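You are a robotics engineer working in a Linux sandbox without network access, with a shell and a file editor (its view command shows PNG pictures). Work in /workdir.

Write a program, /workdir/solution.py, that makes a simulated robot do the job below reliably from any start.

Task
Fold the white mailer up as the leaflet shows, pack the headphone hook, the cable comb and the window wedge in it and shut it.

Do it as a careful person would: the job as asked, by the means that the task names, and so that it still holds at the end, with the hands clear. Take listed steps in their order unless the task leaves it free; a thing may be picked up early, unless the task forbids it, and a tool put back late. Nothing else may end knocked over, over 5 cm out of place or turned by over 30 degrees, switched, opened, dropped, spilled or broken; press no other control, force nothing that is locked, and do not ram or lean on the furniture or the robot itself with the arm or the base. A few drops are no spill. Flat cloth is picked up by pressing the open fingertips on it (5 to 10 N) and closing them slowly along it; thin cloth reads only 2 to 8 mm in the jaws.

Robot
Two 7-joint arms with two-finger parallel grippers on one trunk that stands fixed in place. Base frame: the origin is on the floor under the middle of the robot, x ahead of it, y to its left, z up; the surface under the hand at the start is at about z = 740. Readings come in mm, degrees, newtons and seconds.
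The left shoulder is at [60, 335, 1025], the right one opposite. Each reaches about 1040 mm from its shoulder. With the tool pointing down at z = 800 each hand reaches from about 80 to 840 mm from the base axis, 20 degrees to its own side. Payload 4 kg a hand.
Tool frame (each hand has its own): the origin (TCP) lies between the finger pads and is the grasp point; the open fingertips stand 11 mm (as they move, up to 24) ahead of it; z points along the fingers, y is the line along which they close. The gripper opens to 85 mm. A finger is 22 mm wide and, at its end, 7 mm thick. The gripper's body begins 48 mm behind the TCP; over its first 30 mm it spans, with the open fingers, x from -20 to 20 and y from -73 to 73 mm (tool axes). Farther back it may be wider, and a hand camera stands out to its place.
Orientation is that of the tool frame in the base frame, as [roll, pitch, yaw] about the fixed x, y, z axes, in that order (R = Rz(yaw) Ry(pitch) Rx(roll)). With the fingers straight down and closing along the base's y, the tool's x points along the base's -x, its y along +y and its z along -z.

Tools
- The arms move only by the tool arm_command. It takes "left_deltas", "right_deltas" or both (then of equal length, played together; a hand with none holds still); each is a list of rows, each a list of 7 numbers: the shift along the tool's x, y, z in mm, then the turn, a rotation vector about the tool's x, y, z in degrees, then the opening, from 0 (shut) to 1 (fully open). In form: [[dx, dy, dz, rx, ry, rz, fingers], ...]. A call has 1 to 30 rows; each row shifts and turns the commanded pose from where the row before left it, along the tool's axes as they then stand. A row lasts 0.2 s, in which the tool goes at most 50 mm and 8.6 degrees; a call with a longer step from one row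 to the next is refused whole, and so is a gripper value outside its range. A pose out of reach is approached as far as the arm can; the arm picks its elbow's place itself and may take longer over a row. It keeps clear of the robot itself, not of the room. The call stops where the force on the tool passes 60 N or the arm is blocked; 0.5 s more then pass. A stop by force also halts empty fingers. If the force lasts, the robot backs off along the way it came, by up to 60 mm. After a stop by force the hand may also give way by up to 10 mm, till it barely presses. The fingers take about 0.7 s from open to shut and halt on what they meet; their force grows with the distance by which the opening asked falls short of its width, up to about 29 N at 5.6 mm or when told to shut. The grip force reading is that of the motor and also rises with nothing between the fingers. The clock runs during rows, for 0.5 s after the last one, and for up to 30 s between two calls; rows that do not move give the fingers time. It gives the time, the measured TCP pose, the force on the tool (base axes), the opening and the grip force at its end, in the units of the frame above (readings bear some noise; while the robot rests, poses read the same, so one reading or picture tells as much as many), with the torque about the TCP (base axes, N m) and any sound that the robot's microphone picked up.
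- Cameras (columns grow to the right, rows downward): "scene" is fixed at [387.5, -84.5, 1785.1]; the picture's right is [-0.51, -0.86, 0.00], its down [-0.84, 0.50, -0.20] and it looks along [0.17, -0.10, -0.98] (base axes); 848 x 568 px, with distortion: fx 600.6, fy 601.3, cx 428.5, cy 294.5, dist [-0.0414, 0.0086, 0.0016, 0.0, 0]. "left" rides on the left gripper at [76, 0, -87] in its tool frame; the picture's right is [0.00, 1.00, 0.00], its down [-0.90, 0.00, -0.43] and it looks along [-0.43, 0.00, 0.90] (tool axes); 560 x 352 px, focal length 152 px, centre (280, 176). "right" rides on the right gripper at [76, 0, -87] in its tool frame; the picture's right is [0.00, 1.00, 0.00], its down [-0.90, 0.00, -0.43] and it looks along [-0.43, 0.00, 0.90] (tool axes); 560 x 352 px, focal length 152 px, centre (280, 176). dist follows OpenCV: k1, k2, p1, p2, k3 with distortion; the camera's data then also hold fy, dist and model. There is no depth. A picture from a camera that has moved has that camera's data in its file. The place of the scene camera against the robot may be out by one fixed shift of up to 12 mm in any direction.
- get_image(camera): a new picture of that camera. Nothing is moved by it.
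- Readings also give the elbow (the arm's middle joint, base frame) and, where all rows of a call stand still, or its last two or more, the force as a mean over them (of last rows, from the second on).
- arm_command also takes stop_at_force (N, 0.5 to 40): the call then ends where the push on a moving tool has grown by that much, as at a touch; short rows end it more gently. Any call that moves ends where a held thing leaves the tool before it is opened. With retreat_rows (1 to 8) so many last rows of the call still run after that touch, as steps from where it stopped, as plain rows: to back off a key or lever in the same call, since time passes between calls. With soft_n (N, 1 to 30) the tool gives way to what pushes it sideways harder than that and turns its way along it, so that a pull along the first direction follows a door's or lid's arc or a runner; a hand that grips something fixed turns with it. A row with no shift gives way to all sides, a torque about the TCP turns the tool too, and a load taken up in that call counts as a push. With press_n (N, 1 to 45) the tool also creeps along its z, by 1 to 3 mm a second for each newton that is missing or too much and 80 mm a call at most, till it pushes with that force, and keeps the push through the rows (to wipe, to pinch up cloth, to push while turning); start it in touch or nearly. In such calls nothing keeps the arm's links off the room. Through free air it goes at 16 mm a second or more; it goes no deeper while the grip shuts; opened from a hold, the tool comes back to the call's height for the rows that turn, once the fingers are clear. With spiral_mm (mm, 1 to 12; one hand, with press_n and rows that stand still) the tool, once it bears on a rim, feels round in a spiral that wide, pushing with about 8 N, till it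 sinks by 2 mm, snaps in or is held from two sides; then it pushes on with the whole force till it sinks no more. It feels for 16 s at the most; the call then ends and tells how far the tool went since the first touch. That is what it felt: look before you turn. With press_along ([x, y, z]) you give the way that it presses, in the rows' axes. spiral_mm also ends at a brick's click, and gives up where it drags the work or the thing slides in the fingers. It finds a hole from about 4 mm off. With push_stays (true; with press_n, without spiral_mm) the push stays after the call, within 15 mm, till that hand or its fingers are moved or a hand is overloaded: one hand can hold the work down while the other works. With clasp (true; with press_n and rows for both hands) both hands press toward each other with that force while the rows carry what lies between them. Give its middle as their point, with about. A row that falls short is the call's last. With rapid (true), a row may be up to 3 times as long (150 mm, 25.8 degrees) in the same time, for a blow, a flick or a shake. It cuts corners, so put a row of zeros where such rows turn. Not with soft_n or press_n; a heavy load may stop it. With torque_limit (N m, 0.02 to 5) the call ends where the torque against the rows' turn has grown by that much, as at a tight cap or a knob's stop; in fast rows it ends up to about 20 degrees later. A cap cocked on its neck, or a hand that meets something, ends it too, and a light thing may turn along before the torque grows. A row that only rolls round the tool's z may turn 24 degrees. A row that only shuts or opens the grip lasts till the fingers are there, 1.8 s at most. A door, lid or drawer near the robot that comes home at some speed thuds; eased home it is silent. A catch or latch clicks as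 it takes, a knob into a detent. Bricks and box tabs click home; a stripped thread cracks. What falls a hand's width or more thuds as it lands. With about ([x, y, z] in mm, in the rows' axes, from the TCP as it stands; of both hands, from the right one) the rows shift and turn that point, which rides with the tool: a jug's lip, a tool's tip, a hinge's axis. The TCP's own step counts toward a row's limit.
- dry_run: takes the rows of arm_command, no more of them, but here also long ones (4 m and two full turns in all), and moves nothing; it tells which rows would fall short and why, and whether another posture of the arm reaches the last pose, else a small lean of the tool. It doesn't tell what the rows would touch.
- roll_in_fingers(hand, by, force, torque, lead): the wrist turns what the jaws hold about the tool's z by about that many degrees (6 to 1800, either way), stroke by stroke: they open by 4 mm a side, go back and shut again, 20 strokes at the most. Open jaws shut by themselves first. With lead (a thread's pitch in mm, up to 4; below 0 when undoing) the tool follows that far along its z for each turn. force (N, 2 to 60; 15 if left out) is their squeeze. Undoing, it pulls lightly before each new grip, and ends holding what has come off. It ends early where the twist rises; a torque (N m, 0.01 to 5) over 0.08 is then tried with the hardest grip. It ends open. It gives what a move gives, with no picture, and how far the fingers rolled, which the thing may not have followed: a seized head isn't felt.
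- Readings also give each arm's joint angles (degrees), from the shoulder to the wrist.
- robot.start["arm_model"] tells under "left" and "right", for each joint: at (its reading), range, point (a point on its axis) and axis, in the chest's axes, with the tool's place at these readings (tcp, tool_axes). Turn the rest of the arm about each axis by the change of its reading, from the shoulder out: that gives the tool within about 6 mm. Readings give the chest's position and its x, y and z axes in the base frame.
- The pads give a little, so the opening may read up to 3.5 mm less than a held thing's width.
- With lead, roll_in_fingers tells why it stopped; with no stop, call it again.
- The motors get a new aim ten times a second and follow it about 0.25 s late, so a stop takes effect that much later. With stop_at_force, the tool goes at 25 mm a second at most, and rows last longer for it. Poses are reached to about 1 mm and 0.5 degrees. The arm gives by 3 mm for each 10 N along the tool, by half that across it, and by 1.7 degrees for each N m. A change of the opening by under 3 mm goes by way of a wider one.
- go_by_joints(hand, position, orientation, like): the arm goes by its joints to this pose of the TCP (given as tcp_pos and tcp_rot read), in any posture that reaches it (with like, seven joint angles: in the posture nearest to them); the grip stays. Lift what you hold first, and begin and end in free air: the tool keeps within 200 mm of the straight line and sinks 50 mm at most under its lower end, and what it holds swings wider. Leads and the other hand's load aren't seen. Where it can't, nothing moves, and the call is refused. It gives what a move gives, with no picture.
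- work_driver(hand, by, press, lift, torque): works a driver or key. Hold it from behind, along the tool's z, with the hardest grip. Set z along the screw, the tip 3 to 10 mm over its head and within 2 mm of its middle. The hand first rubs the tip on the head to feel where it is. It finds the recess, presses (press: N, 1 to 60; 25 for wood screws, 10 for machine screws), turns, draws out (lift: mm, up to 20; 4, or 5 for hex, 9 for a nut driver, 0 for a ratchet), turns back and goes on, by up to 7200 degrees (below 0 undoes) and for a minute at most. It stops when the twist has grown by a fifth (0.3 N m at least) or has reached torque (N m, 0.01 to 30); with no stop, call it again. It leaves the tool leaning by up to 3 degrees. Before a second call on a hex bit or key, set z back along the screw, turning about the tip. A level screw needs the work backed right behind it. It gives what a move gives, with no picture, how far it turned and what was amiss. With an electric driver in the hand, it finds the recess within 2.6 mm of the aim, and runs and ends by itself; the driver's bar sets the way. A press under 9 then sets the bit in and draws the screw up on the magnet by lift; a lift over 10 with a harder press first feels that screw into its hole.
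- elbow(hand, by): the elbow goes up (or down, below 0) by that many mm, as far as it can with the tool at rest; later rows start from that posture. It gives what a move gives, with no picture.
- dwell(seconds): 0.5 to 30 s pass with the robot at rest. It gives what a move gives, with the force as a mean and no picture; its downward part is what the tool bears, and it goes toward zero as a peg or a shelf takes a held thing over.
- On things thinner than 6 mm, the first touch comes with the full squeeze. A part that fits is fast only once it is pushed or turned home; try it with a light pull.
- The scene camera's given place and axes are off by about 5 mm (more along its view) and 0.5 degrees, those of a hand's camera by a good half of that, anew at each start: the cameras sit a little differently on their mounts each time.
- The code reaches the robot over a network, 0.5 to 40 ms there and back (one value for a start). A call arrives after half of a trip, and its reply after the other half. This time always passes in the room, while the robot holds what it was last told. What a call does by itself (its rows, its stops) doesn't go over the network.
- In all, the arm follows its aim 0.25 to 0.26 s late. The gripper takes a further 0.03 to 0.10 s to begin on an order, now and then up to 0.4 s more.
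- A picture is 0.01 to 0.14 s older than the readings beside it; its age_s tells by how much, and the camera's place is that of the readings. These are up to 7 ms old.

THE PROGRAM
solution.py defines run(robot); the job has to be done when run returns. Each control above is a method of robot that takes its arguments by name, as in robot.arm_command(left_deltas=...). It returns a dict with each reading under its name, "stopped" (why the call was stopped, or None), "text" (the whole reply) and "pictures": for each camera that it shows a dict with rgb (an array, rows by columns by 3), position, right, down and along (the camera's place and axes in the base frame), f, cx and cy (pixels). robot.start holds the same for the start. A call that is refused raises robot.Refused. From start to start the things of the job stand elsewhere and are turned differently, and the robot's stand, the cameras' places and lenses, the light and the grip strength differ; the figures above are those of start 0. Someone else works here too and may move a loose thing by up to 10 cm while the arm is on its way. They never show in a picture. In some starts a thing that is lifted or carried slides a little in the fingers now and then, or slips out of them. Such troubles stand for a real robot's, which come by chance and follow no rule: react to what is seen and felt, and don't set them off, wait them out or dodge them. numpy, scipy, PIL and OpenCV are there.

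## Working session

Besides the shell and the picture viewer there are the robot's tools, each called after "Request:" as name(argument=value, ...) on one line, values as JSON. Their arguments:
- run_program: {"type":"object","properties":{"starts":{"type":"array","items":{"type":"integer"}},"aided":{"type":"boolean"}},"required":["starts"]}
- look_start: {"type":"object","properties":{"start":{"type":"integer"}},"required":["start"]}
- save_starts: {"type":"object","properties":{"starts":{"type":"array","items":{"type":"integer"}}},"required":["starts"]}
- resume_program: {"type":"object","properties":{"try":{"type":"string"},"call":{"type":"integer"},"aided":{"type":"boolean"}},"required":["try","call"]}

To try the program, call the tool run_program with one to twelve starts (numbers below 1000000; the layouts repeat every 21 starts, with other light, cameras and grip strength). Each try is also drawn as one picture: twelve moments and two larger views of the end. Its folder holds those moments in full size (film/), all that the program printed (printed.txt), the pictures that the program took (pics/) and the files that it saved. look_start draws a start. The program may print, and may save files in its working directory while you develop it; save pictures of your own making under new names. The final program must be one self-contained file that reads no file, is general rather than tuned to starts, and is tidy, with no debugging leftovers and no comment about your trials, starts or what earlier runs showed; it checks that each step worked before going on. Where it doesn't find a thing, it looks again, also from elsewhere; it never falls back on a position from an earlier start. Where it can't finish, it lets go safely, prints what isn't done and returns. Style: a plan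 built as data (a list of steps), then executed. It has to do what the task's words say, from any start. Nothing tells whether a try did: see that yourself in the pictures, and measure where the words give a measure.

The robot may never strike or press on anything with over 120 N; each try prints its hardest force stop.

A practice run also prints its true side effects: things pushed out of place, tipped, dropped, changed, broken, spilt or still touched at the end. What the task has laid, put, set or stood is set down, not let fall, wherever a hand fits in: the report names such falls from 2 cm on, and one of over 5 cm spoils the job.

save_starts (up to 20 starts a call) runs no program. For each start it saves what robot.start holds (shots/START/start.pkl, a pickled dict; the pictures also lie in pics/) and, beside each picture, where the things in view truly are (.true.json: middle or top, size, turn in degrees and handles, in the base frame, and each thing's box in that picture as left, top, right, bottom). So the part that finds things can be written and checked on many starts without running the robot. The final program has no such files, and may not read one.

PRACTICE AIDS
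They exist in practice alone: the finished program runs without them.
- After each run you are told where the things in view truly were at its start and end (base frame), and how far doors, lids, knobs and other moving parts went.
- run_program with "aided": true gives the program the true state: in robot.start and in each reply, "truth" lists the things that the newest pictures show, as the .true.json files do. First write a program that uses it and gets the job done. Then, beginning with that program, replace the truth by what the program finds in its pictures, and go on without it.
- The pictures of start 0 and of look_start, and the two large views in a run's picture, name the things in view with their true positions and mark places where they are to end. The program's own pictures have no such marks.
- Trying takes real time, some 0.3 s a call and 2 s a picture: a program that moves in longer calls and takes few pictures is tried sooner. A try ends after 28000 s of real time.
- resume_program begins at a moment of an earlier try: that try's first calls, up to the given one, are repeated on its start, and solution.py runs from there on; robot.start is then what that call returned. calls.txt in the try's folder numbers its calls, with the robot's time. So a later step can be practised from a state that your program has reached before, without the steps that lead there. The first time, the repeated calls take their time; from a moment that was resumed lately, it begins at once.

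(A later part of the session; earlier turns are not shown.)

```bash
cd /workdir && sed -n 480,930p solution.py
```

```text
# ---------------------------------------------------------------- moving the hands
HANDS = ('left', 'right')
WIDEST = 85.0
POSTURE = {'left': [-5, 25, -40, 82, 16, 80, 140], 'right': [-30, 33, -68, 87, 30, 82, 140]}


class Trouble(Exception):
    """A step did not go as planned."""


def turn_between(a, b):
    return Rot.from_matrix(a.T @ b).as_rotvec()


def wrist(hand, pose):
    """Where the wrist is at this pose, from the shoulder."""
    return pose[0] - 308 * pose[1] @ Z - SHOULDERS[hand]


def within_reach(hand, pose):
    """The nearest pose at which the elbow is neither quite straight nor quite shut."""
    arm = wrist(hand, pose)
    return pose[0] - arm + unit(arm) * np.clip(np.linalg.norm(arm), 257, 726), *pose[1:]


class Arms:
    """Both hands. A pose is (TCP position, tool axes, gap) in the base frame."""

    def __init__(self, robot):
        self.robot, self.reply = robot, robot.start
        self.aim = {}
        for hand in HANDS:
            gap = self.gap(hand)
            self.aim[hand] = (*self.measured(hand), 0.0 if gap < 4 else min(gap, WIDEST))
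        self.settled, self.clicks = dict.fromkeys(HANDS, 1), 0

    def measured(self, hand):
        return (vec(*self.reply[hand + '_tcp_pos']),
                Rot.from_euler('xyz', self.reply[hand + '_tcp_rot'], degrees=True).as_matrix())

    def gap(self, hand):
        return self.reply[hand + '_gripper_width']

    def force(self, hand):
        return vec(*self.reply[hand + '_contact_force'])

    def cut_into_rows(self, paths, step):
        """The same number of short steps for each hand, through its poses."""
        rows, at = {hand: [] for hand in paths}, dict(self.aim)
        for i in range(max(map(len, paths.values()))):
            goal = {hand: path[min(i, len(path) - 1)] for hand, path in paths.items()}
            turns = {hand: turn_between(at[hand][1], goal[hand][1]) for hand in paths}
            count = max(1, *(int(np.ceil(max(np.linalg.norm(goal[hand][0] - at[hand][0]) / step,
                                             np.degrees(np.linalg.norm(turns[hand])) / 8.4))) for hand in paths))
            for hand in paths:
                (p, R, gap), (q, _, new_gap) = at[hand], goal[hand]
                rows[hand] += [(p + f * (q - p), R @ Rot.from_rotvec(f * turns[hand]).as_matrix(),
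                                gap + f * (new_gap - gap)) for f in np.arange(1, count + 1) / count]
            at.update(goal)
        return rows

    def move(self, paths, step=40, free=False, laden=False, **options):
        """Take hands through lists of poses, through `free` air or not. Returns whether a touch ended the move.
        Unless a hand is `laden`, card may spring from between its fingers and the move goes on."""
        if free:
            paths = {hand: [within_reach(hand, pose) for pose in path] for hand, path in paths.items()}
        rows = self.cut_into_rows(paths, step)
        while any(rows.values()):
            self.reply = self.robot.arm_command(**{hand + '_deltas': self.deltas(hand, rows[hand][:30]) for hand in rows}, **options)
            text, stopped = self.reply['text'], self.reply['stopped']
            short = 'out of reach' in text
            self.clicks += text.count('click')
            named_row = re.search(r'row (\d+)', text) if stopped or short else None
            done = int(named_row.group(1)) if named_row else 30
            for hand in rows:
                self.aim[hand] = rows[hand][:max(1, done)][-1]
                if stopped or short or 'press_n' in options:
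                    self.take_over(hand, pressing=not (stopped or short))
            if short:
                raise Trouble('a pose is out of reach')
            if stopped and (laden or 'left the tool' not in text):
                if 'stop_at_force' in options:
                    return True
                raise Trouble(f'the move has stopped: {stopped}')
            if stopped:
                rows = self.cut_into_rows({hand: rows[hand][min(done, len(rows[hand]) - 1):] for hand in rows}, step)
            else:
                rows = {hand: rows[hand][30:] for hand in rows}
        if free:
            for hand in paths:
                self.trim(hand)
        return False

    def deltas(self, hand, path):
        poses = [self.aim[hand], *path]
        return [[*map(float, R.T @ (q - p)), *map(float, np.degrees(turn_between(R, Q))), gap / WIDEST]
                for (p, R, _), (q, Q, gap) in zip(poses, poses[1:])]

    def reaches(self, hand, path):
        return 'fall short' not in self.robot.dry_run(**{hand + '_deltas': self.deltas(hand, path)})['text']

    def take_over(self, hand, pressing):
        """The robot has moved its aim by itself: infer it from the pose and the force."""
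        p, R = self.measured(hand)
        give = R @ ((R.T @ self.force(hand)) * vec(0.6, 0.6, 0.3)) if pressing else 0
        self.aim[hand] = (p - give, self.aim[hand][1] if pressing else R, self.aim[hand][2])
        self.settled[hand] = 0

    def trim(self, hand):
        """In free air the hand stands at its aim, give or take the servo's error."""
        self.settled[hand] += 1
        share = max(0.25, 1 / self.settled[hand])
        (p, R), (q, Q, gap) = self.measured(hand), self.aim[hand]
        self.aim[hand] = (q + share * (p - q), Q @ Rot.from_rotvec(share * turn_between(Q, R)).as_matrix(), gap)

    def twisted(self, hand):
        return min(self.reply[hand + '_joint angles'][5:]) < 0

    def untwist(self, hand):
        """Put the arm in its posture with the elbow out and the wrist free to turn inward."""
        if self.twisted(hand):
            self.reply = self.robot.go_by_joints(hand=hand, position=self.reply[hand + '_tcp_pos'],
                                                 orientation=self.reply[hand + '_tcp_rot'], like=POSTURE[hand])
            self.take_over(hand, pressing=False)

    def lift_elbow(self, hand, height):
        sunk = height - self.reply[hand + '_elbow'][2]
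        if sunk > 45:
            self.reply = self.robot.elbow(hand=hand, by=float(sunk))

    def swing(self, hand, goal):
        """Poses up to the goal that turn about the vertical the way the wrist allows."""
        sense = 1 if hand == 'right' else -1

        def heading_and_lean(R):
            axis = np.cross(-Z, R[:, 2])
            lean = axis * np.arccos(np.clip(-R[2, 2], -1, 1)) / max(np.linalg.norm(axis), 1e-9)
            x = Rot.from_rotvec(-lean).apply(R[:, 0])
            return (sense * np.degrees(np.arctan2(x[1], -x[0])) + 70) % 360 - 70, lean

        (p, R, _), (q, Q, gap) = self.aim[hand], goal
        (a, lean_a), (b, lean_b) = heading_and_lean(R), heading_and_lean(Q)
        poses = []
        for f in np.linspace(0, 1, 7)[1:] if abs(b - a) > 100 else [1.0]:
            heading = sense * (a + f * (b - a))
            lean = Rot.from_rotvec(lean_a + f * (lean_b - lean_a)).as_matrix()
            poses.append((p + f * (q - p), lean @ down(vec(-cos(heading), sin(heading), 0)), gap))
        return poses


# ---------------------------------------------------------------- the hands and the eyes at the mailer
TABLE = 740.0
WORK_PLACE = vec(556, 0, TABLE)


class Bench:
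    """The hands, named by the side of the mailer that they work on (+1, -1) and moved in its frame."""

    def __init__(self, robot):
        self.robot, self.arms, self.eyes = robot, Arms(robot), Eyes(TABLE)
        self.hands, self.things, self.attempt, self.carrier = {1: 'right', -1: 'left'}, {}, 0, None
        self.believe(np.r_[WORK_PLACE[:2], -90, np.zeros(len(CREASES))])

    def believe(self, state):
        self.origin, self.axes = vec(*state[:2], TABLE), rot(Z, state[2])
        self.angles = dict(zip(CREASES, state[3:]))

    def state(self):
        return np.r_[self.origin[:2], np.degrees(np.arctan2(self.axes[1, 0], self.axes[0, 0])), list(self.angles.values())]

    def views(self, cameras=CAMERAS):
        return [View(name, {**self.arms.reply, 'pictures': self.robot.get_image(camera=name)['pictures']}, self.eyes.mounts[name])
                for name in cameras]

    def look(self, changes=()):
        """Fit the model to new pictures and return how far the mailer was from where it was thought to be.
        For each crease that may have moved, `changes` has the angle expected or the range to search."""
        limits, before = {}, self.state()
        for name, change in dict(changes).items():
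            limits[name] = change
            if np.ndim(change) == 0:
                limits[name] = min(self.angles[name], change) - 10, max(self.angles[name], change) + 10
                self.angles[name] = change
        back, lid = self.angles['back'], self.angles['lid']
        if back > 10:
            limits = {'back': (back - 24, min(96, back + 24)), 'lid': (lid - 30, lid + 21), **limits}
        views = self.views()
        state = self.eyes.follow(views, self.state(), limits)
        if self.eyes.quality(views, state) < 0.18:
            raise Trouble('the mailer is not seen where it should be')
        self.believe(state)
        return np.linalg.norm((state - before)[:3] * (1, 1, 2))

    def check(self, least):
        """These creases must be folded at least so far."""
        for name, angle in least.items():
            if self.angles[name] < angle:
                raise Trouble(f'the {name} panel stands at only {self.angles[name]:.0f} degrees')

    def pose(self, tip, axes, gap=0.0, at=(0, 0, 0)):
        """The pose that puts the fingertips' middle, or the point `at` from it in tool axes, at `tip`."""
        R = self.axes @ axes
        return self.origin + self.axes @ vec(*tip) - R @ (Z * tip_ahead(gap) + vec(*at)), R, gap

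    def shifted(self, side, shift=(0, 0, 0), gap=None):
        p, R, old_gap = self.arms.aim[self.hands[side]]
        return p + self.axes @ vec(*shift), R, old_gap if gap is None else gap

    def tip(self, side, at=(0, 0, 0)):
        hand = self.hands[side]
        p, R = self.arms.measured(hand)
        return self.axes.T @ (p + R @ (Z * tip_ahead(self.arms.gap(hand)) + vec(*at)) - self.origin)

    def force(self, side):
        return self.axes.T @ self.arms.force(self.hands[side])

    def move(self, paths, **options):
        return self.arms.move({self.hands[side]: path for side, path in paths.items()}, **options)

    def travel(self, goals):
        self.move({side: self.arms.swing(self.hands[side], goal) for side, goal in goals.items()}, step=48, free=True)

    def push(self, side, path, newtons, direction, **options):
        """Follow a path while pushing along a direction with a steady force."""
        along = self.arms.aim[self.hands[side]][1].T @ self.axes @ unit(direction)
        self.move({side: path}, press_n=newtons, press_along=list(map(float, along)), **options)

    def approach(self, side, path, newtons=8):
        """Follow a path on which nothing should be met."""
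        if self.move({side: path}, step=5, stop_at_force=newtons):
            raise Trouble('something is in the way of the fingers')

    def touch_down(self, side, reach=16):
        if not self.move({side: [self.shifted(side, -Z * reach)]}, step=3, stop_at_force=4):
            raise Trouble('nothing is under the fingers')

    def hold_down(self, side, newtons=25, brace=None):
        """Press on the card and keep pressing. With `brace`, the drag along it is set to so many newtons toward the front."""
        self.push(side, [self.shifted(side)] * 6, newtons, -Z, push_stays=True)
        if brace is not None:
            shift = (self.force(side) - V * brace) * vec(0.55, 0.75, 0)
            self.push(side, [self.shifted(side, shift)] * 2, newtons, -Z, step=4, push_stays=True)


# ---------------------------------------------------------------- finding and turning the blank
def named(panel, side):
    return f"{panel} {'R' if side > 0 else 'L'}"


def ready(b, side, gap=0.0):
    """A pose beside the mailer from which the hand's camera sees it."""
    return b.pose((side * 215, -75, 170), down(-side * U - V, side * 15, -10), gap)


def upright(b, side, place, heading, gap=WIDEST):
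    """The pose with the fingertips at this place in the base frame and the camera turned inward by `heading`."""
    return vec(*place) + Z * tip_ahead(gap), down(vec(-cos(heading), side * sin(heading), 0)), gap


def fit_blank(b, views, least, search=()):
    """Fit the flat blank, and how the cameras sit, to these pictures."""
    state = b.state()
    for reach, step, turn in search:
        state = b.eyes.try_places(views, state, reach, step, turn)
    spread = np.r_[20, 20, 5, np.full(len(CREASES), 0.01)]
    state = b.eyes.refine(views, state, spread, (12, 8, 5, 3, 2, 1.5, 1.5), calibrate=True)
    if b.eyes.quality(views, state) < least:
        b.eyes = Eyes(TABLE)
        raise Trouble('the blank is not seen clearly')
    b.believe(state)


def find_mailer(b):
    """Find the blank, then look at it from three sides to learn how the cameras sit."""
    for hand in HANDS:
        b.arms.untwist(hand)
    if b.attempt:
        b.travel({s: upright(b, s, (420 + 50 * b.attempt, -s * (560 - 100 * b.attempt), TABLE + 260), 60) for s in b.hands})
    fit_blank(b, b.views(), 0.6, ((270, 30, 180), (32, 8, 12)))
    (x, y, _), views = b.origin + b.axes @ V * 50, []
    for heading in (0, 90, 180):
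        b.travel({s: upright(b, s, (min(x + 70 * cos(heading), 620), y - s * (135 + 40 * sin(heading)), TABLE + 110), heading)
                  for s in b.hands})
        views += b.views()
    fit_blank(b, views, 0.72)
    b.look()


def drag(b, middle, pivot):
    """Both hands press lightly on the card and turn it one stroke toward facing the robot, with `pivot` toward `middle`."""
    turn = np.clip((-90 - b.state()[2] + 180) % 360 - 180, -56, 56)
    start, spoke = b.origin + b.axes @ pivot, rot(Z, -turn / 2) @ -V * 95

    def pose(side, share, height):
        R = down(vec(-cos(30), side * sin(30), 0), np.interp(start[0], [610, 710], [0, -20]), -side * 15)
        tip = start + share * (middle - start) + rot(Z, share * turn) @ spoke * side + Z * height
        return tip - R @ Z * tip_ahead(0), R, 0.0

    b.travel({side: pose(side, 0, 110) for side in b.hands})
    b.move({side: [pose(side, 0, 12)] for side in b.hands}, free=True)
    for side in b.hands:
        b.move({side: [b.shifted(side, -Z * 14)]}, step=3, stop_at_force=3)
    depth = {side: b.tip(side)[2] - 2.5 for side in b.hands}
    b.move({side: [pose(side, share, depth[side]) for share in np.linspace(0, 1, 9)] for side in b.hands}, step=12)
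    b.move({side: [pose(side, 1, 25), pose(side, 1, 110)] for side in b.hands}, free=True)
    views = b.views()
    b.believe(b.eyes.try_places(views, b.eyes.try_places(views, b.state() + np.r_[0, 0, turn / 2, np.zeros(len(CREASES))],
                                                         120, 20, 50), 24, 8, 10))
    b.look()


def turn_blank(b):
    """Turn the blank till its lid points away from the robot."""
    pivot = vec(0, 45, 0)
    middle = np.clip(b.origin + b.axes @ pivot - vec(45, 0, 0), (480, -40, TABLE), (560, 40, TABLE))
    if faces_robot(b, 33):
        return
    for _ in range(14):
        drag(b, middle, pivot)
        if faces_robot(b, 33):
            return stand_back(b)
    raise Trouble('the blank does not turn')


# ---------------------------------------------------------------- the front and back walls
CORNER = (-11, 0, 0)


def farther_side(b):
    """The side whose hand has farther to go to the front wall."""
    return -1 if (b.origin - b.axes @ V * 120)[1] < 0 else 1


def lift_front(b, s):
    """One hand holds the floor down. The other pushes against the front wall's edge and so takes it up by friction."""
    u, lifter, holder = s * 28, down(-V, 0, 1), down(V, -s * 22, 2)
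    b.travel({-s: b.pose((-s * 40, 30, 110), holder), s: b.pose((s * 70, -115, 110), lifter)})
    b.move({-s: [b.pose((u, 18, 50), holder), b.pose((u, 18, 14), holder)],
            s: [b.pose((u, -116, 40), lifter), b.pose((u, -105, 11), lifter, at=CORNER)]}, free=True)
    if b.look() > 7:
        raise Trouble('the mailer has moved')
    b.hold_down(-s, 28, 8)
    b.touch_down(s)
    low = b.tip(s, CORNER)[2] - 3.0
    b.move({s: [b.shifted(s, Z * 3), b.shifted(s, (0, -24, 3)), b.pose((u, -129, low), lifter, at=CORNER)]}, step=12)
    if not b.move({s: [b.shifted(s, V * 20)]}, step=2, stop_at_force=4):
        raise Trouble('the front edge is not felt')
    b.push(s, [b.shifted(s, V * min(row, 4)) for row in range(1, 9)], 16, V)
    edge = b.tip(s, CORNER)[1]
    for start, end in ((0, 21), (21, 48)):
        b.push(s, [b.shifted(s, 63 * vec(0, cos(start) - cos(a), sin(a) - sin(start))) for a in span(start, end, 3)], 16, V)
        if b.tip(s, CORNER)[1] > edge + 63 * (1 - cos(end)) + 9:
            break
    b.move({s: [b.shifted(s, (0, -28, -2)), b.shifted(s, (0, -54, -8))]}, free=True)
    b.move({-s: [b.shifted(-s, (0, 5, 26)), b.pose((u, 40, 20), holder)]}, free=True)
    b.look({'front': 20})
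    b.check({'front': 12})


def fold_front(b, over=144):
    """Fold the front wall far past upright and hold it there, so that it springs back to about upright."""
    s = farther_side(b)
    u, wedge, holder = s * 28, down(-V, 0, -20), down(V, -s * 22, 2)

    def path(angles, slack=0):
        tips = [spot({'front': a}, 'front', u, -102.4) if a >= 70 else
                spot({'front': a}, 'front', u, -119.4) - 17 * vec(0, -sin(20), cos(20)) for a in angles]
        return [b.pose(np.maximum(tip - V * slack, (-999, -999, 10.5)), wedge, at=CORNER) for tip in tips]

    if b.angles['front'] < 12:
        lift_front(b, s)
    else:
        b.travel({-s: b.pose((-s * 40, 40, 110), holder), s: b.pose((s * 70, -140, 110), wedge)})
        b.move({-s: [b.pose((u, 40, 50), holder)], s: [b.pose((u, -140, 50), wedge)]}, free=True)
    b.move({-s: [b.pose((u, 40, 14), holder)], s: path([15], 14)}, free=True)
    b.hold_down(-s)
    b.move({s: path(span(20, over, 9))})
    b.robot.dwell(seconds=6)
    b.move({s: path(span(over, 90, 12)) + path([80], 14)})
    b.move({-s: [b.shifted(-s, (0, 0, 25)), b.shifted(-s, (-s * 58, -10, 100))],
            s: [b.shifted(s, (0, -10, 25)), b.shifted(s, (s * 120, -10, 80))]}, free=True)
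    b.look({'front': 80})


def grip_front(b, side, lean=27, u=42):
    """The hand takes the front wall between its fingers and sets it upright."""
    def astride_front(gap, z=26):
        return b.pose((side * u, np.interp(gap, [12, 66], [-56.4, -66]), z), down(-side * U, side * lean), gap)

    b.travel({side: astride_front(66, 100), -side: ready(b, -side)})
    b.approach(side, [astride_front(66)])
    b.move({side: [astride_front(gap) for gap in (50, 34, 20, 8, 0, 0)]})
    if b.arms.gap(b.hands[side]) < CARD / 2:
        raise Trouble('the front wall is not in the fingers')
    b.angles['front'] = 90


def release_front(b, side):
    axes = b.axes.T @ b.arms.aim[b.hands[side]][1]
    b.move({side: [b.shifted(side, Z * 3, 14), b.shifted(side, Z * 8, 36), b.shifted(side, Z * 8 - axes @ Z * 70, 36)]}, free=True)
    b.angles['front'] = min(b.angles['front'], 82)


def parked(b, side):
    return upright(b, side, (450, -side * 330, TABLE + 190), 45)


def faces_robot(b, within):
    return b.axes[1, 0] < -cos(within)


def stand_back(b):
    b.travel({side: (ready if faces_robot(b, 45) else parked)(b, side) for side in b.hands})
    for side, hand in b.hands.items():
        if b.arms.twisted(hand):
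            b.travel({side: parked(b, side)})
            b.arms.untwist(hand)
        b.arms.lift_elbow(hand, 1385)


def carried(b, side, turn, pivot, shift=(0, 0, 0)):
    """The hand's pose after a turn about a point and a shift, both in the mailer's frame."""
    p, R, gap = b.arms.aim[b.hands[side]]
    turn, pivot = b.axes @ turn @ b.axes.T, b.origin + b.axes @ vec(*pivot)
    return pivot + turn @ (p - pivot) + b.axes @ vec(*shift), turn @ R, gap


def slide(b, x):
    """Held by its front wall, the mailer is slid till it stands square before the robot, at this distance."""
    turn = -90 - b.state()[2]
    shift = b.axes.T @ (vec(x, np.clip(b.origin[1], -15, 15), TABLE) - b.origin)
    if abs(turn) > 3 or np.linalg.norm(shift) > 8:
        b.move({side: [carried(b, side, rot(Z, f * turn), (0, 0, 0), f * shift) for f in np.linspace(0, 1, 8)]
                for side in b.hands}, step=20)
        b.origin, b.axes = b.origin + b.axes @ shift, rot(Z, turn) @ b.axes
    b.look()


def under_lid(b, angle, bend=0.0, shift=(0, 0, 0)):
    """The right hand's shut fingers bear on the lid from the side. They roll with it, so the wing stays on their flat side."""
    turn = np.interp(angle, [8, 90], [90, 0])
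    axes = down(-V * cos(turn) - U * sin(turn), np.interp(angle, [45, 90], [62, 55]), np.interp(angle, [20, 60], [-5, 5]))
    return b.pose(against({'back': angle, 'lid': bend}, 'lid', 68, 163, axes) + vec(*shift), axes)


def behind_tuck(b, angle, bend=0.0, shift=(0, 0, 0)):
    """They bear on the tuck flap, clear of the wing; well past upright they slide down to the back wall."""
    axes = down(V, np.interp(angle, [45, 105, 150], [55, 40, 30]), np.interp(angle, [45, 105, 150], [-20, 15, 10]))
    u, v = np.interp(angle, [105, 140], [60, 35]), np.interp(angle, [105, 144], [250, 114])
    panel = 'tuck' if v > 232 else 'lid' if v > 124 else 'back'
    return b.pose(against({'back': angle, 'lid': bend}, panel, u, v, axes) + vec(*shift), axes)
```

```bash
cd /workdir && sed -n 930,1290p solution.py
```

```text
    return b.pose(against({'back': angle, 'lid': bend}, panel, u, v, axes) + vec(*shift), axes)


def lift_back(b, up_to=92):
    """One hand tilts the blank by its front wall, so that the other gets under the lid and can bend the back wall up."""
    axes, holder, tilt = down(-U, 62, -5), down(-V, -25, -12), 17 + 2 * b.attempt
    grip_front(b, -1, 8, -10)
    slide(b, np.clip(530, b.origin[0] - 70, b.origin[0] - (0 if b.attempt else 10) - 40 * abs(b.axes[0, 0])))
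    b.travel({1: b.pose((200, 130, 110), axes)})
    b.move({-1: [carried(b, -1, rot(-V, a), (-160, 0, 0)) for a in span(6, tilt, 7)], 1: [b.pose((175, 160, 70), axes)]})
    b.move({1: [b.pose((140, 162, 52), axes), b.pose((66, 165, 17), axes)]}, step=25)
    b.move({-1: [carried(b, -1, rot(V, tilt - 10), (-160, 0, 0))]}, step=10)
    release_front(b, -1)
    b.move({-1: [b.pose((-30, 5, 125), holder), b.pose((-30, 5, 40), holder)]})
    b.move({-1: [b.pose((-30, 5, 10), holder)]}, step=8)
    b.hold_down(-1, 22)
    b.look({'front': (54, 84), 'back': (0, 36), 'lid': (-6, 12), 'wing R': (0, 36)})
    b.move({1: [under_lid(b, a, 6) for a in span(20, up_to, 8)]})
    b.robot.dwell(seconds=2)
    b.move({1: [under_lid(b, a) for a in span(up_to, 32, 12)]})
    b.move({-1: [b.shifted(-1, (0, 0, 25)), b.shifted(-1, (-90, -10, 110))],
            1: [under_lid(b, 32, 0, (45, 0, 12)), under_lid(b, 32, 0, (105, 0, 55))]}, free=True)
    b.look({'back': 46, 'front': (54, 84), 'wing R': (0, 36)})
    b.check({'back': 36})


def reach_behind_tuck(b):
    """Bring the right hand's fingers round the wing to where they are to push the tuck flap. Returns the angle for that place."""
    first = min(b.angles['back'] + b.angles['lid'] * 0.7 - 7, 70)
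    b.travel({1: behind_tuck(b, first, 0, (130, -20, 40))})
    b.move({1: [behind_tuck(b, first, 0, (70, 0, 20)), behind_tuck(b, first)]}, free=True)
    return first


def fold_back(b, over=154):
    """Fold the back wall, with the lid, far past upright and hold it there."""
    holder = down(U, -48, 0)
    if b.angles['back'] > 76:
        return
    if b.angles['back'] < 36:
        lift_back(b)
    b.travel({-1: b.pose((-165, -4, 110), holder, WIDEST)})
    b.move({-1: [b.pose((-160, -4, 20), holder, WIDEST)]}, free=True)
    b.hold_down(-1, 31)
    first = reach_behind_tuck(b)
    b.move({1: [behind_tuck(b, a, np.interp(a, [first, first + 20, 105, 140], [0, 10, 10, 0])) for a in span(first, over, 5)]})
    b.robot.dwell(seconds=8)
    b.move({1: [behind_tuck(b, a) for a in span(over, 72, 8)]})
    b.move({-1: [b.shifted(-1, (0, 0, 25)), b.shifted(-1, (-20, -20, 130))],
            1: [b.shifted(1, (80, 0, 25)), b.shifted(1, (140, -60, 25))]}, step=48, free=True)
    stand_back(b)
    b.look({'back': 84, 'front': (54, 84), 'wing R': (-30, 36), 'back ear L': (-36, 24), 'back ear R': (-36, 24)})


def make_room(b, nearest=520):
    """Once the lid is off the table, the mailer is kept square and where both hands work best."""
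    def astray():
        skew = abs(b.axes[0, 0])
        return not nearest + 130 * skew < b.origin[0] < 600 or abs(b.origin[1]) > 38 or skew > sin(6)

    if astray():
        grip_front(b, 1)
        slide(b, WORK_PLACE[0])
        release_front(b, 1)
        stand_back(b)
        b.look()
        if astray():
            raise Trouble('the mailer has not followed the hand')


def right_back_wall(b):
    """Push the back wall upright by the tuck flap."""
    first = reach_behind_tuck(b)
    b.move({1: [behind_tuck(b, a, 3) for a in span(first, 90, 6)]})
    b.move({1: [behind_tuck(b, 72), behind_tuck(b, 72, 0, (80, 0, 25)), behind_tuck(b, 72, 0, (140, -60, 25))]}, step=48, free=True)
    b.travel({1: ready(b, 1)})
    b.look({'back': 86})


# ---------------------------------------------------------------- the ears
# For each ear, by its angle: the height of the push, the camera's turn toward the middle, the lean along u and v.
EAR_SWEEPS = {'back ear': ([0, 40, 80, 160], [28, 24, 20, 20], [30] * 4, [57, 57, 52, 36], [18, 6, -18, -24]),
              'front ear': ([0, 60, 110, 150], [24, 22, 22, 22], [17, 6, 0, 0], [32, 32, 32, 28], [-28, -20, -10, 0])}


def spread_walls(b, s):
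    """The hand opens on the floor and presses on it; its knuckles keep the front and back walls, and so the wings, leaning outward."""
    axes = down(-s * U, s * 22)
    b.travel({s: b.pose((s * 45, -25, 115), axes, 56), -s: ready(b, -s)})
    b.move({s: [b.pose((s * 45, 4, 95), axes, 56), b.pose((s * 45, 4, 16), axes, 56)]}, step=25, free=True)
    b.move({s: [b.pose((s * 45, 4, 13), axes, gap) for gap in (64, 72, 80, 80)]})
    b.hold_down(s, 16)
    if b.tip(s)[2] > 10:
        raise Trouble('the fingers have not reached the floor')
    b.angles['front'] = min(b.angles['front'], 69)
    b.look({'back': 66})


def ear_pose(b, s, ear, angle, shift=(0, 0, 0)):
    height, turn, lean_u, lean_v = (np.interp(angle, EAR_SWEEPS[ear][0], row) for row in EAR_SWEEPS[ear][1:])
    axes = down(-V * cos(turn) - s * U * sin(turn), s * lean_u, lean_v)
    name, v = named(ear, s), (56.4 + height) * (1 if ear == 'back ear' else -1)
    tip = against({**b.angles, name: angle}, name, s * (90 + np.interp(angle, [0, 60], [42, 38])), v, axes)
    return b.pose(tip + vec(*shift), axes)


def fold_ears(b, s, over=160):
    """Sweep both ears of one side far in, so that they spring back to about square."""
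    make_room(b, 546)
    spread_walls(b, -s)
    ears = [(ear, back) for ear, back in (('back ear', 1), ('front ear', -1)) if b.angles[named(ear, s)] < 72]
    for ear, back in ears:
        first = min(0, b.angles[named(ear, s)])
        b.move({s: [ear_pose(b, s, ear, first, shift) for shift in
                    ((s * 75, back * 10, 60), (s * 30, back * 16, 5), (0, back * 14, 0))]}, free=True)
        b.move({s: [ear_pose(b, s, ear, a) for a in span(first, over, 12)]})
        b.robot.dwell(seconds=2)
        b.move({s: [ear_pose(b, s, ear, a) for a in span(over, 80, 20)]})
        b.move({s: [ear_pose(b, s, ear, 80, (s * 45, 0, 35))]}, free=True)
    b.move({s: [b.shifted(s, (s * 20, 0, 70))]}, free=True)
    b.move({-s: [b.shifted(-s, shift) for shift in (Z * 20, (-s * 10, -4, 85), (-s * 20, -35, 115))]}, free=True)
    b.travel({s: b.pose((s * 200, -50, 80), down(V - s * U / 2)), -s: ready(b, -s)})
    b.look({'front': (54, 84), **{named(ear, s): 89 for ear, _ in ears}})
    stand_back(b)


# ---------------------------------------------------------------- the side walls
def side_angles(s, outer, bend=0.0):
    top = np.interp(bend, [0, 30, 90, 140, 180], [0, 15, 63, 50, 65])
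    return {named('outer', s): outer, named('top', s): top, named('inner', s): bend - top}


def hold_front(b, s):
    """The hand grips the front wall and presses the mailer on the table by it."""
    grip_front(b, s)
    slide(b, max(b.origin[0], 535))
    b.move({s: [b.shifted(s, -Z * 5)]})


def hold_side(b, s):
    """The hand grips a finished side wall and keeps the lid back with its body."""
    axes = down(-V)
    b.travel({s: b.pose((s * 90.3, -20, 110), axes, 34), -s: ready(b, -s)})
    b.move({s: [b.pose((s * 90.3, -10, 76), axes, 34)]}, free=True)
    b.approach(s, [b.pose((s * 90.3, 0, 36), axes, 34)])
    b.move({s: [b.pose((s * 90.3, 29, 32), axes, gap) for gap in (30, 0, 0)]}, step=10)
    b.look()


def release_side(b, s):
    b.move({s: [b.shifted(s, gap=34), b.shifted(s, (0, -15, 15), 34), b.shifted(s, (0, -40, 65), 34)]}, free=True)


def pincer(b, s, inner_tip, lean, gap):
    """The open hand astride a side wall, given by the inner finger's tip."""
    return b.pose(inner_tip + s * gap / 2 * vec(cos(lean), 0, -s * sin(lean)), down(-V, s * lean, -6), gap)


def astride(b, s, bend):
    """One finger bears on the inner wall, the other keeps the outer wall upright."""
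    lean = np.interp(bend, [52, 90, 135, 172], [25, 22, 14, 0])
    tip = spot(side_angles(s, 90, bend), named('inner', s), s * 209, 2, -np.interp(bend, [52, 100], [3, 0]))
    return pincer(b, s, tip, lean, max(0, np.interp(bend, [52, 100], [116, 96]) - s * tip[0]) / cos(lean))


def under_side(b, s, outer, bend):
    """The shut fingers bear on the inner wall's outer face."""
    turn, lean, back = (np.interp(bend, [16, 52], ends) for ends in ([90, 0], [55, 25], [0, -6]))
    axes = down(-V * cos(turn) - s * U * sin(turn), s * lean, back)
    return b.pose(against(side_angles(s, outer, bend), named('inner', s), s * 206, 0, axes), axes)


def raise_side(b, s):
    """The shut fingers get under a side wall and push it upright. If it lies flat, the other hand tilts the mailer for that."""
    if b.angles[named('outer', s)] < 30:
        axes, pressing = down(-s * U, s * 55, 0), b.shifted(-s)
        b.travel({s: b.pose((s * 275, -28, 100), axes)})
        b.move({-s: [b.shifted(-s, Z * 5)]})
        b.move({-s: [carried(b, -s, rot(-s * V, 9 * f), (-s * 42, 0, 0), Z * f * (38 + 4 * b.attempt)) for f in (0.33, 0.67, 1)],
                s: [b.pose((s * 270, -28, 55), axes), b.pose((s * 262, -28, 13), axes)]}, step=20)
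        b.move({s: [b.pose((s * 204, -28, 14), axes)]}, step=20)
        b.move({-s: [pressing], s: [under_side(b, s, 16, 8)]}, step=8)
        b.move({s: [under_side(b, s, a, 14) for a in span(20, 90, 8)]})
    else:
        p, R, gap = under_side(b, s, 24, 0)
        b.travel({s: (p + b.axes @ vec(s * 70, 0, 25), R, gap)})
        b.move({s: [(p, R, gap)]}, free=True)
        b.move({s: [under_side(b, s, a, np.interp(a, [45, 65], [0, 14])) for a in span(32, 90, 8)]})
    b.angles.update({named('top', s): 7, named('inner', s): 7})
    b.look({named('outer', s): 90})
    b.check({named('outer', s): 70})


def lean_side(b, s):
    """Raise a side wall and leave it leaning, so that a finger gets under it later."""
    hold_front(b, -s)
    raise_side(b, s)
    b.move({s: [under_side(b, s, 70, 5), under_side(b, s, 40, 0)]})
    b.move({s: [b.shifted(s, (s * 45, 0, 10)), b.shifted(s, (s * 55, -50, 70)), ready(b, s)]}, free=True)
    release_front(b, -s)
    stand_back(b)
    b.angles.update(side_angles(s, 48))
    b.look({'front': (54, 84), named('outer', s): (0, 80)})


def bend_inner(b, s):
    """From pushing the raised side wall, the hand opens astride it and bends the inner wall down."""
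    b.move({s: [under_side(b, s, 90, a) for a in span(16, 52, 4)]})
    b.move({s: [astride(b, s, 52)] * 2}, step=8)
    b.move({s: [astride(b, s, a) for a in span(59, 140, 7)]})


def leave_inner(b, s):
    """Open the hand wide and let the bent side wall spring back."""
    b.move({s: [astride(b, s, 115), pincer(b, s, vec(s * 48, 0, 75), 20, 80), pincer(b, s, vec(s * 85, 0, 125), 25, 80)]}, step=12)
    b.move({s: [b.shifted(s, (s * 50, -20, 30)), ready(b, s)]}, free=True)
    b.angles.update(side_angles(s, 50, 100))
    b.look({named('outer', s): (20, 92), named('inner', s): (-50, 120)})


def roll_side(b, s):
    """The open hand pushes a side wall whose inner wall is already bent upright, and bends that down.
    The inner fingertip keeps well away from the inner wall's free edge, which would catch on its pad."""
    def pushing(outer):
        lean, gap, u = (np.interp(outer, [45, 90], ends) for ends in ([57, 20], [48, 52], [148, 136]))
        tip = spot(side_angles(s, outer), named('outer', s), s * u, 0, -1)
        return pincer(b, s, tip - s * gap * vec(cos(lean), 0, -s * sin(lean)), lean, gap)

    p, R, gap = pushing(45)
    b.travel({s: (p + b.axes @ vec(s * 60, 0, 40), R, gap)})
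    b.move({s: [(p + b.axes @ vec(s * 30, 0, 0), R, gap)]}, free=True)
    b.move({s: [pushing(a) for a in span(45, 90, 8)]}, step=15)
    b.move({s: [astride(b, s, a) for a in span(105, 140, 7)]})


def latch_side(b, s):
    """The fingers squeeze the doubled wall shut low down. Then the hand leans back and its palm presses the tabs home.
    Till they click, the grip is eased now and then, since its friction takes up part of the push."""
    def on_wall(v, z, gap, lean_u=0, lean_v=-6):
        return b.pose((s * 90.3, v, z), down(-V, s * lean_u, lean_v), gap)

    if b.arms.gap(b.hands[s]) > b.shifted(s)[2] + 9:
        leave_inner(b, s)
        raise Trouble('the inner wall is wedged between the fingers')
    b.move({s: [astride(b, s, 146), astride(b, s, 152), pincer(b, s, vec(s * 67, 2, 11), 0, 29)]}, step=6)
    b.move({s: [pincer(b, s, vec(s * 72, 2, 11), 0, 24), pincer(b, s, vec(s * 78, 2, 11), 0, 17)]}, step=4)
    for rocking in ((0, 0, 0), (-8, 0, 5, 0, 0), (-10, 0, 6, 0, 0)):
        b.move({s: [on_wall(2, 12, 0, lean) for lean in rocking]})
        if b.arms.gap(b.hands[s]) > 13.5:
            continue
        b.move({s: [on_wall(2, 12, 13), on_wall(8, 24, 13), on_wall(41, 22, 13, 0, -33)]}, step=8)
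        b.move({s: [on_wall(41, 12, 13, 0, -33), on_wall(41, 12, 6, 0, -33)]}, step=5)
        for newtons in (24, 35, 41, 45):
            b.push(s, [b.shifted(s)] * 8, newtons, -Z, push_stays=True)
            if newtons > 30 and b.arms.clicks < 2:
                b.move({s: [b.shifted(s, gap=12)] * 2})
                b.move({s: [b.shifted(s, gap=6)] * 2})
            if newtons > 30 and b.arms.clicks >= 2:
                break
        b.move({s: [b.shifted(s, gap=30)] * 2})
        b.move({s: [b.pose((s * 90.3, 33, 30), down(-V, 0, -33), 30)]}, step=8, free=True)
        if b.arms.clicks >= 2:
            b.angles.update({named(panel, s): 90 for panel in ('outer', 'top', 'inner')})
            return release_side(b, s)
        b.move({s: [on_wall(2, 26, 30), on_wall(2, 12, 26)]}, step=8)
    leave_inner(b, s)
    raise Trouble('the tabs have not clicked')


def close_side(b, s):
    """Raise a side wall, roll its inner wall over the ears and latch it. The first one needs the back wall set upright midway."""
    first, outer = b.angles[named('top', -s)] < 60, named('outer', s)
    if b.angles[outer] < 75:
        b.arms.clicks = 0
    if b.arms.clicks >= 2:
        return
    (hold_front if first else hold_side)(b, -s)
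    bent = b.angles[named('top', s)] + b.angles[named('inner', s)] > 70
    if not bent:
        raise_side(b, s)
        bend_inner(b, s)
        if first:
            b.robot.dwell(seconds=3)
            leave_inner(b, s)
    if first:
        right_back_wall(b)
    if first or bent:
        roll_side(b, s)
    latch_side(b, s)
    (release_front if first else release_side)(b, -s)
    stand_back(b)
    b.angles['front'] = 88
    b.look({outer: (40, 92)})


# ---------------------------------------------------------------- packing
# name: point and width of the grip across it, and of the grip along it
GRIPS = {'headphone hook': (((6, 0), 40), ((0, 10), 70)),
         'cable comb': (((0, 0), 26), ((0, 0), 68)),
         'window wedge': (((-10, 0), 26), ((0, 0), 73))}
BERTHS = (41, -49, -7)
PLAIN_GRIPS = [(False, lean) for lean in (10, 0, 20)]
ALL_GRIPS = [(lengthwise, sign * lean) for lean in range(0, 50, 8) for lengthwise in (False, True) for sign in (1, -1)]
LOOKOUTS = [(480, 400), (640, 450), (620, 260), (420, 220)]


def find(b, name, cameras=CAMERAS):
    """Find a thing from where the hands are, else from other places. Returns the side of the hand that is to take it."""
    found = find_thing(b.views(cameras), name, WORK_PLACE)
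    if found is None and cameras != CAMERAS:
        raise Trouble(f'the {name} is not under the hand')
    for x, y in LOOKOUTS:
        if found is None:
            b.travel({s: upright(b, s, (x, -s * y, TABLE + 190), 20) for s in b.hands})
            found = find_thing(b.views(), name, WORK_PLACE)
    if found is None:
        raise Trouble(f'the {name} is not found')
    b.things[name] = found
    return 1 if found[0][1] < b.origin[1] else -1


def place_of(b, name):
    return (b.things[name][0] - b.origin) @ b.axes


def in_mailer(b, name):
    u, v, _ = place_of(b, name)
    return abs(u) < 80 and abs(v) < 50


def clear_of_mailer(b, pose):
    """The least distance between the hand and the mailer, once that stands with its lid up."""
    p, R, gap = pose
    balls = np.array([(0, s * y, z, r) for s in (1, -1) for y, z, r in ((gap / 2 + 26, -15, 15), (52, -55, 24))]
                     + [(0, 0, -90, 42), (0, 0, -170, 50), (80, 0, -95, 28), (45, 0, -170, 45)], float)
    at = (p + balls[:, :3] @ R.T - b.origin) @ b.axes
    blocks = (((-95, -58, 0), (95, 62, 66)), ((-136, 45, 66), (136, 70, 170)), ((-80, 40, 170), (80, 75, 230)))
    gaps = [(np.linalg.norm(at - np.clip(at, *block), axis=1) - balls[:, 3]).min() for block in blocks]
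    return min(gaps) if b.angles['back'] > 10 else np.inf


def backed_off(pose, by, gap=None):
    p, R, old_gap = pose
    return p - R @ Z * by, R, old_gap if gap is None else gap


def comfortable(b, side, pose):
    """Whether the wrist can turn to this pose, reaches it with some room and keeps the hand off the mailer."""
    p, R, _ = pose
    toward = (SHOULDERS[b.hands[side]] - p) * vec(1, 1, 0)
    heading = np.degrees(np.arctan2(-side * np.cross(toward, R[:, 0])[2], toward @ R[:, 0]))
    return (not -160 < heading < -22 and 330 < np.linalg.norm(wrist(b.hands[side], pose) + Z * 50) < 722
            and min(clear_of_mailer(b, pose), clear_of_mailer(b, backed_off(pose, 110))) > 4)


def grasp_pose(b, side, name, choices, near=None):
    """The first pose round the thing, of these (lengthwise, lean toward the camera), that is free and in reach.
    It may have to be `near` another pose."""
    (middle, axes), hand = b.things[name], b.hands[side]
    for lengthwise, lean in choices:
        point, width = GRIPS[name][lengthwise]
```

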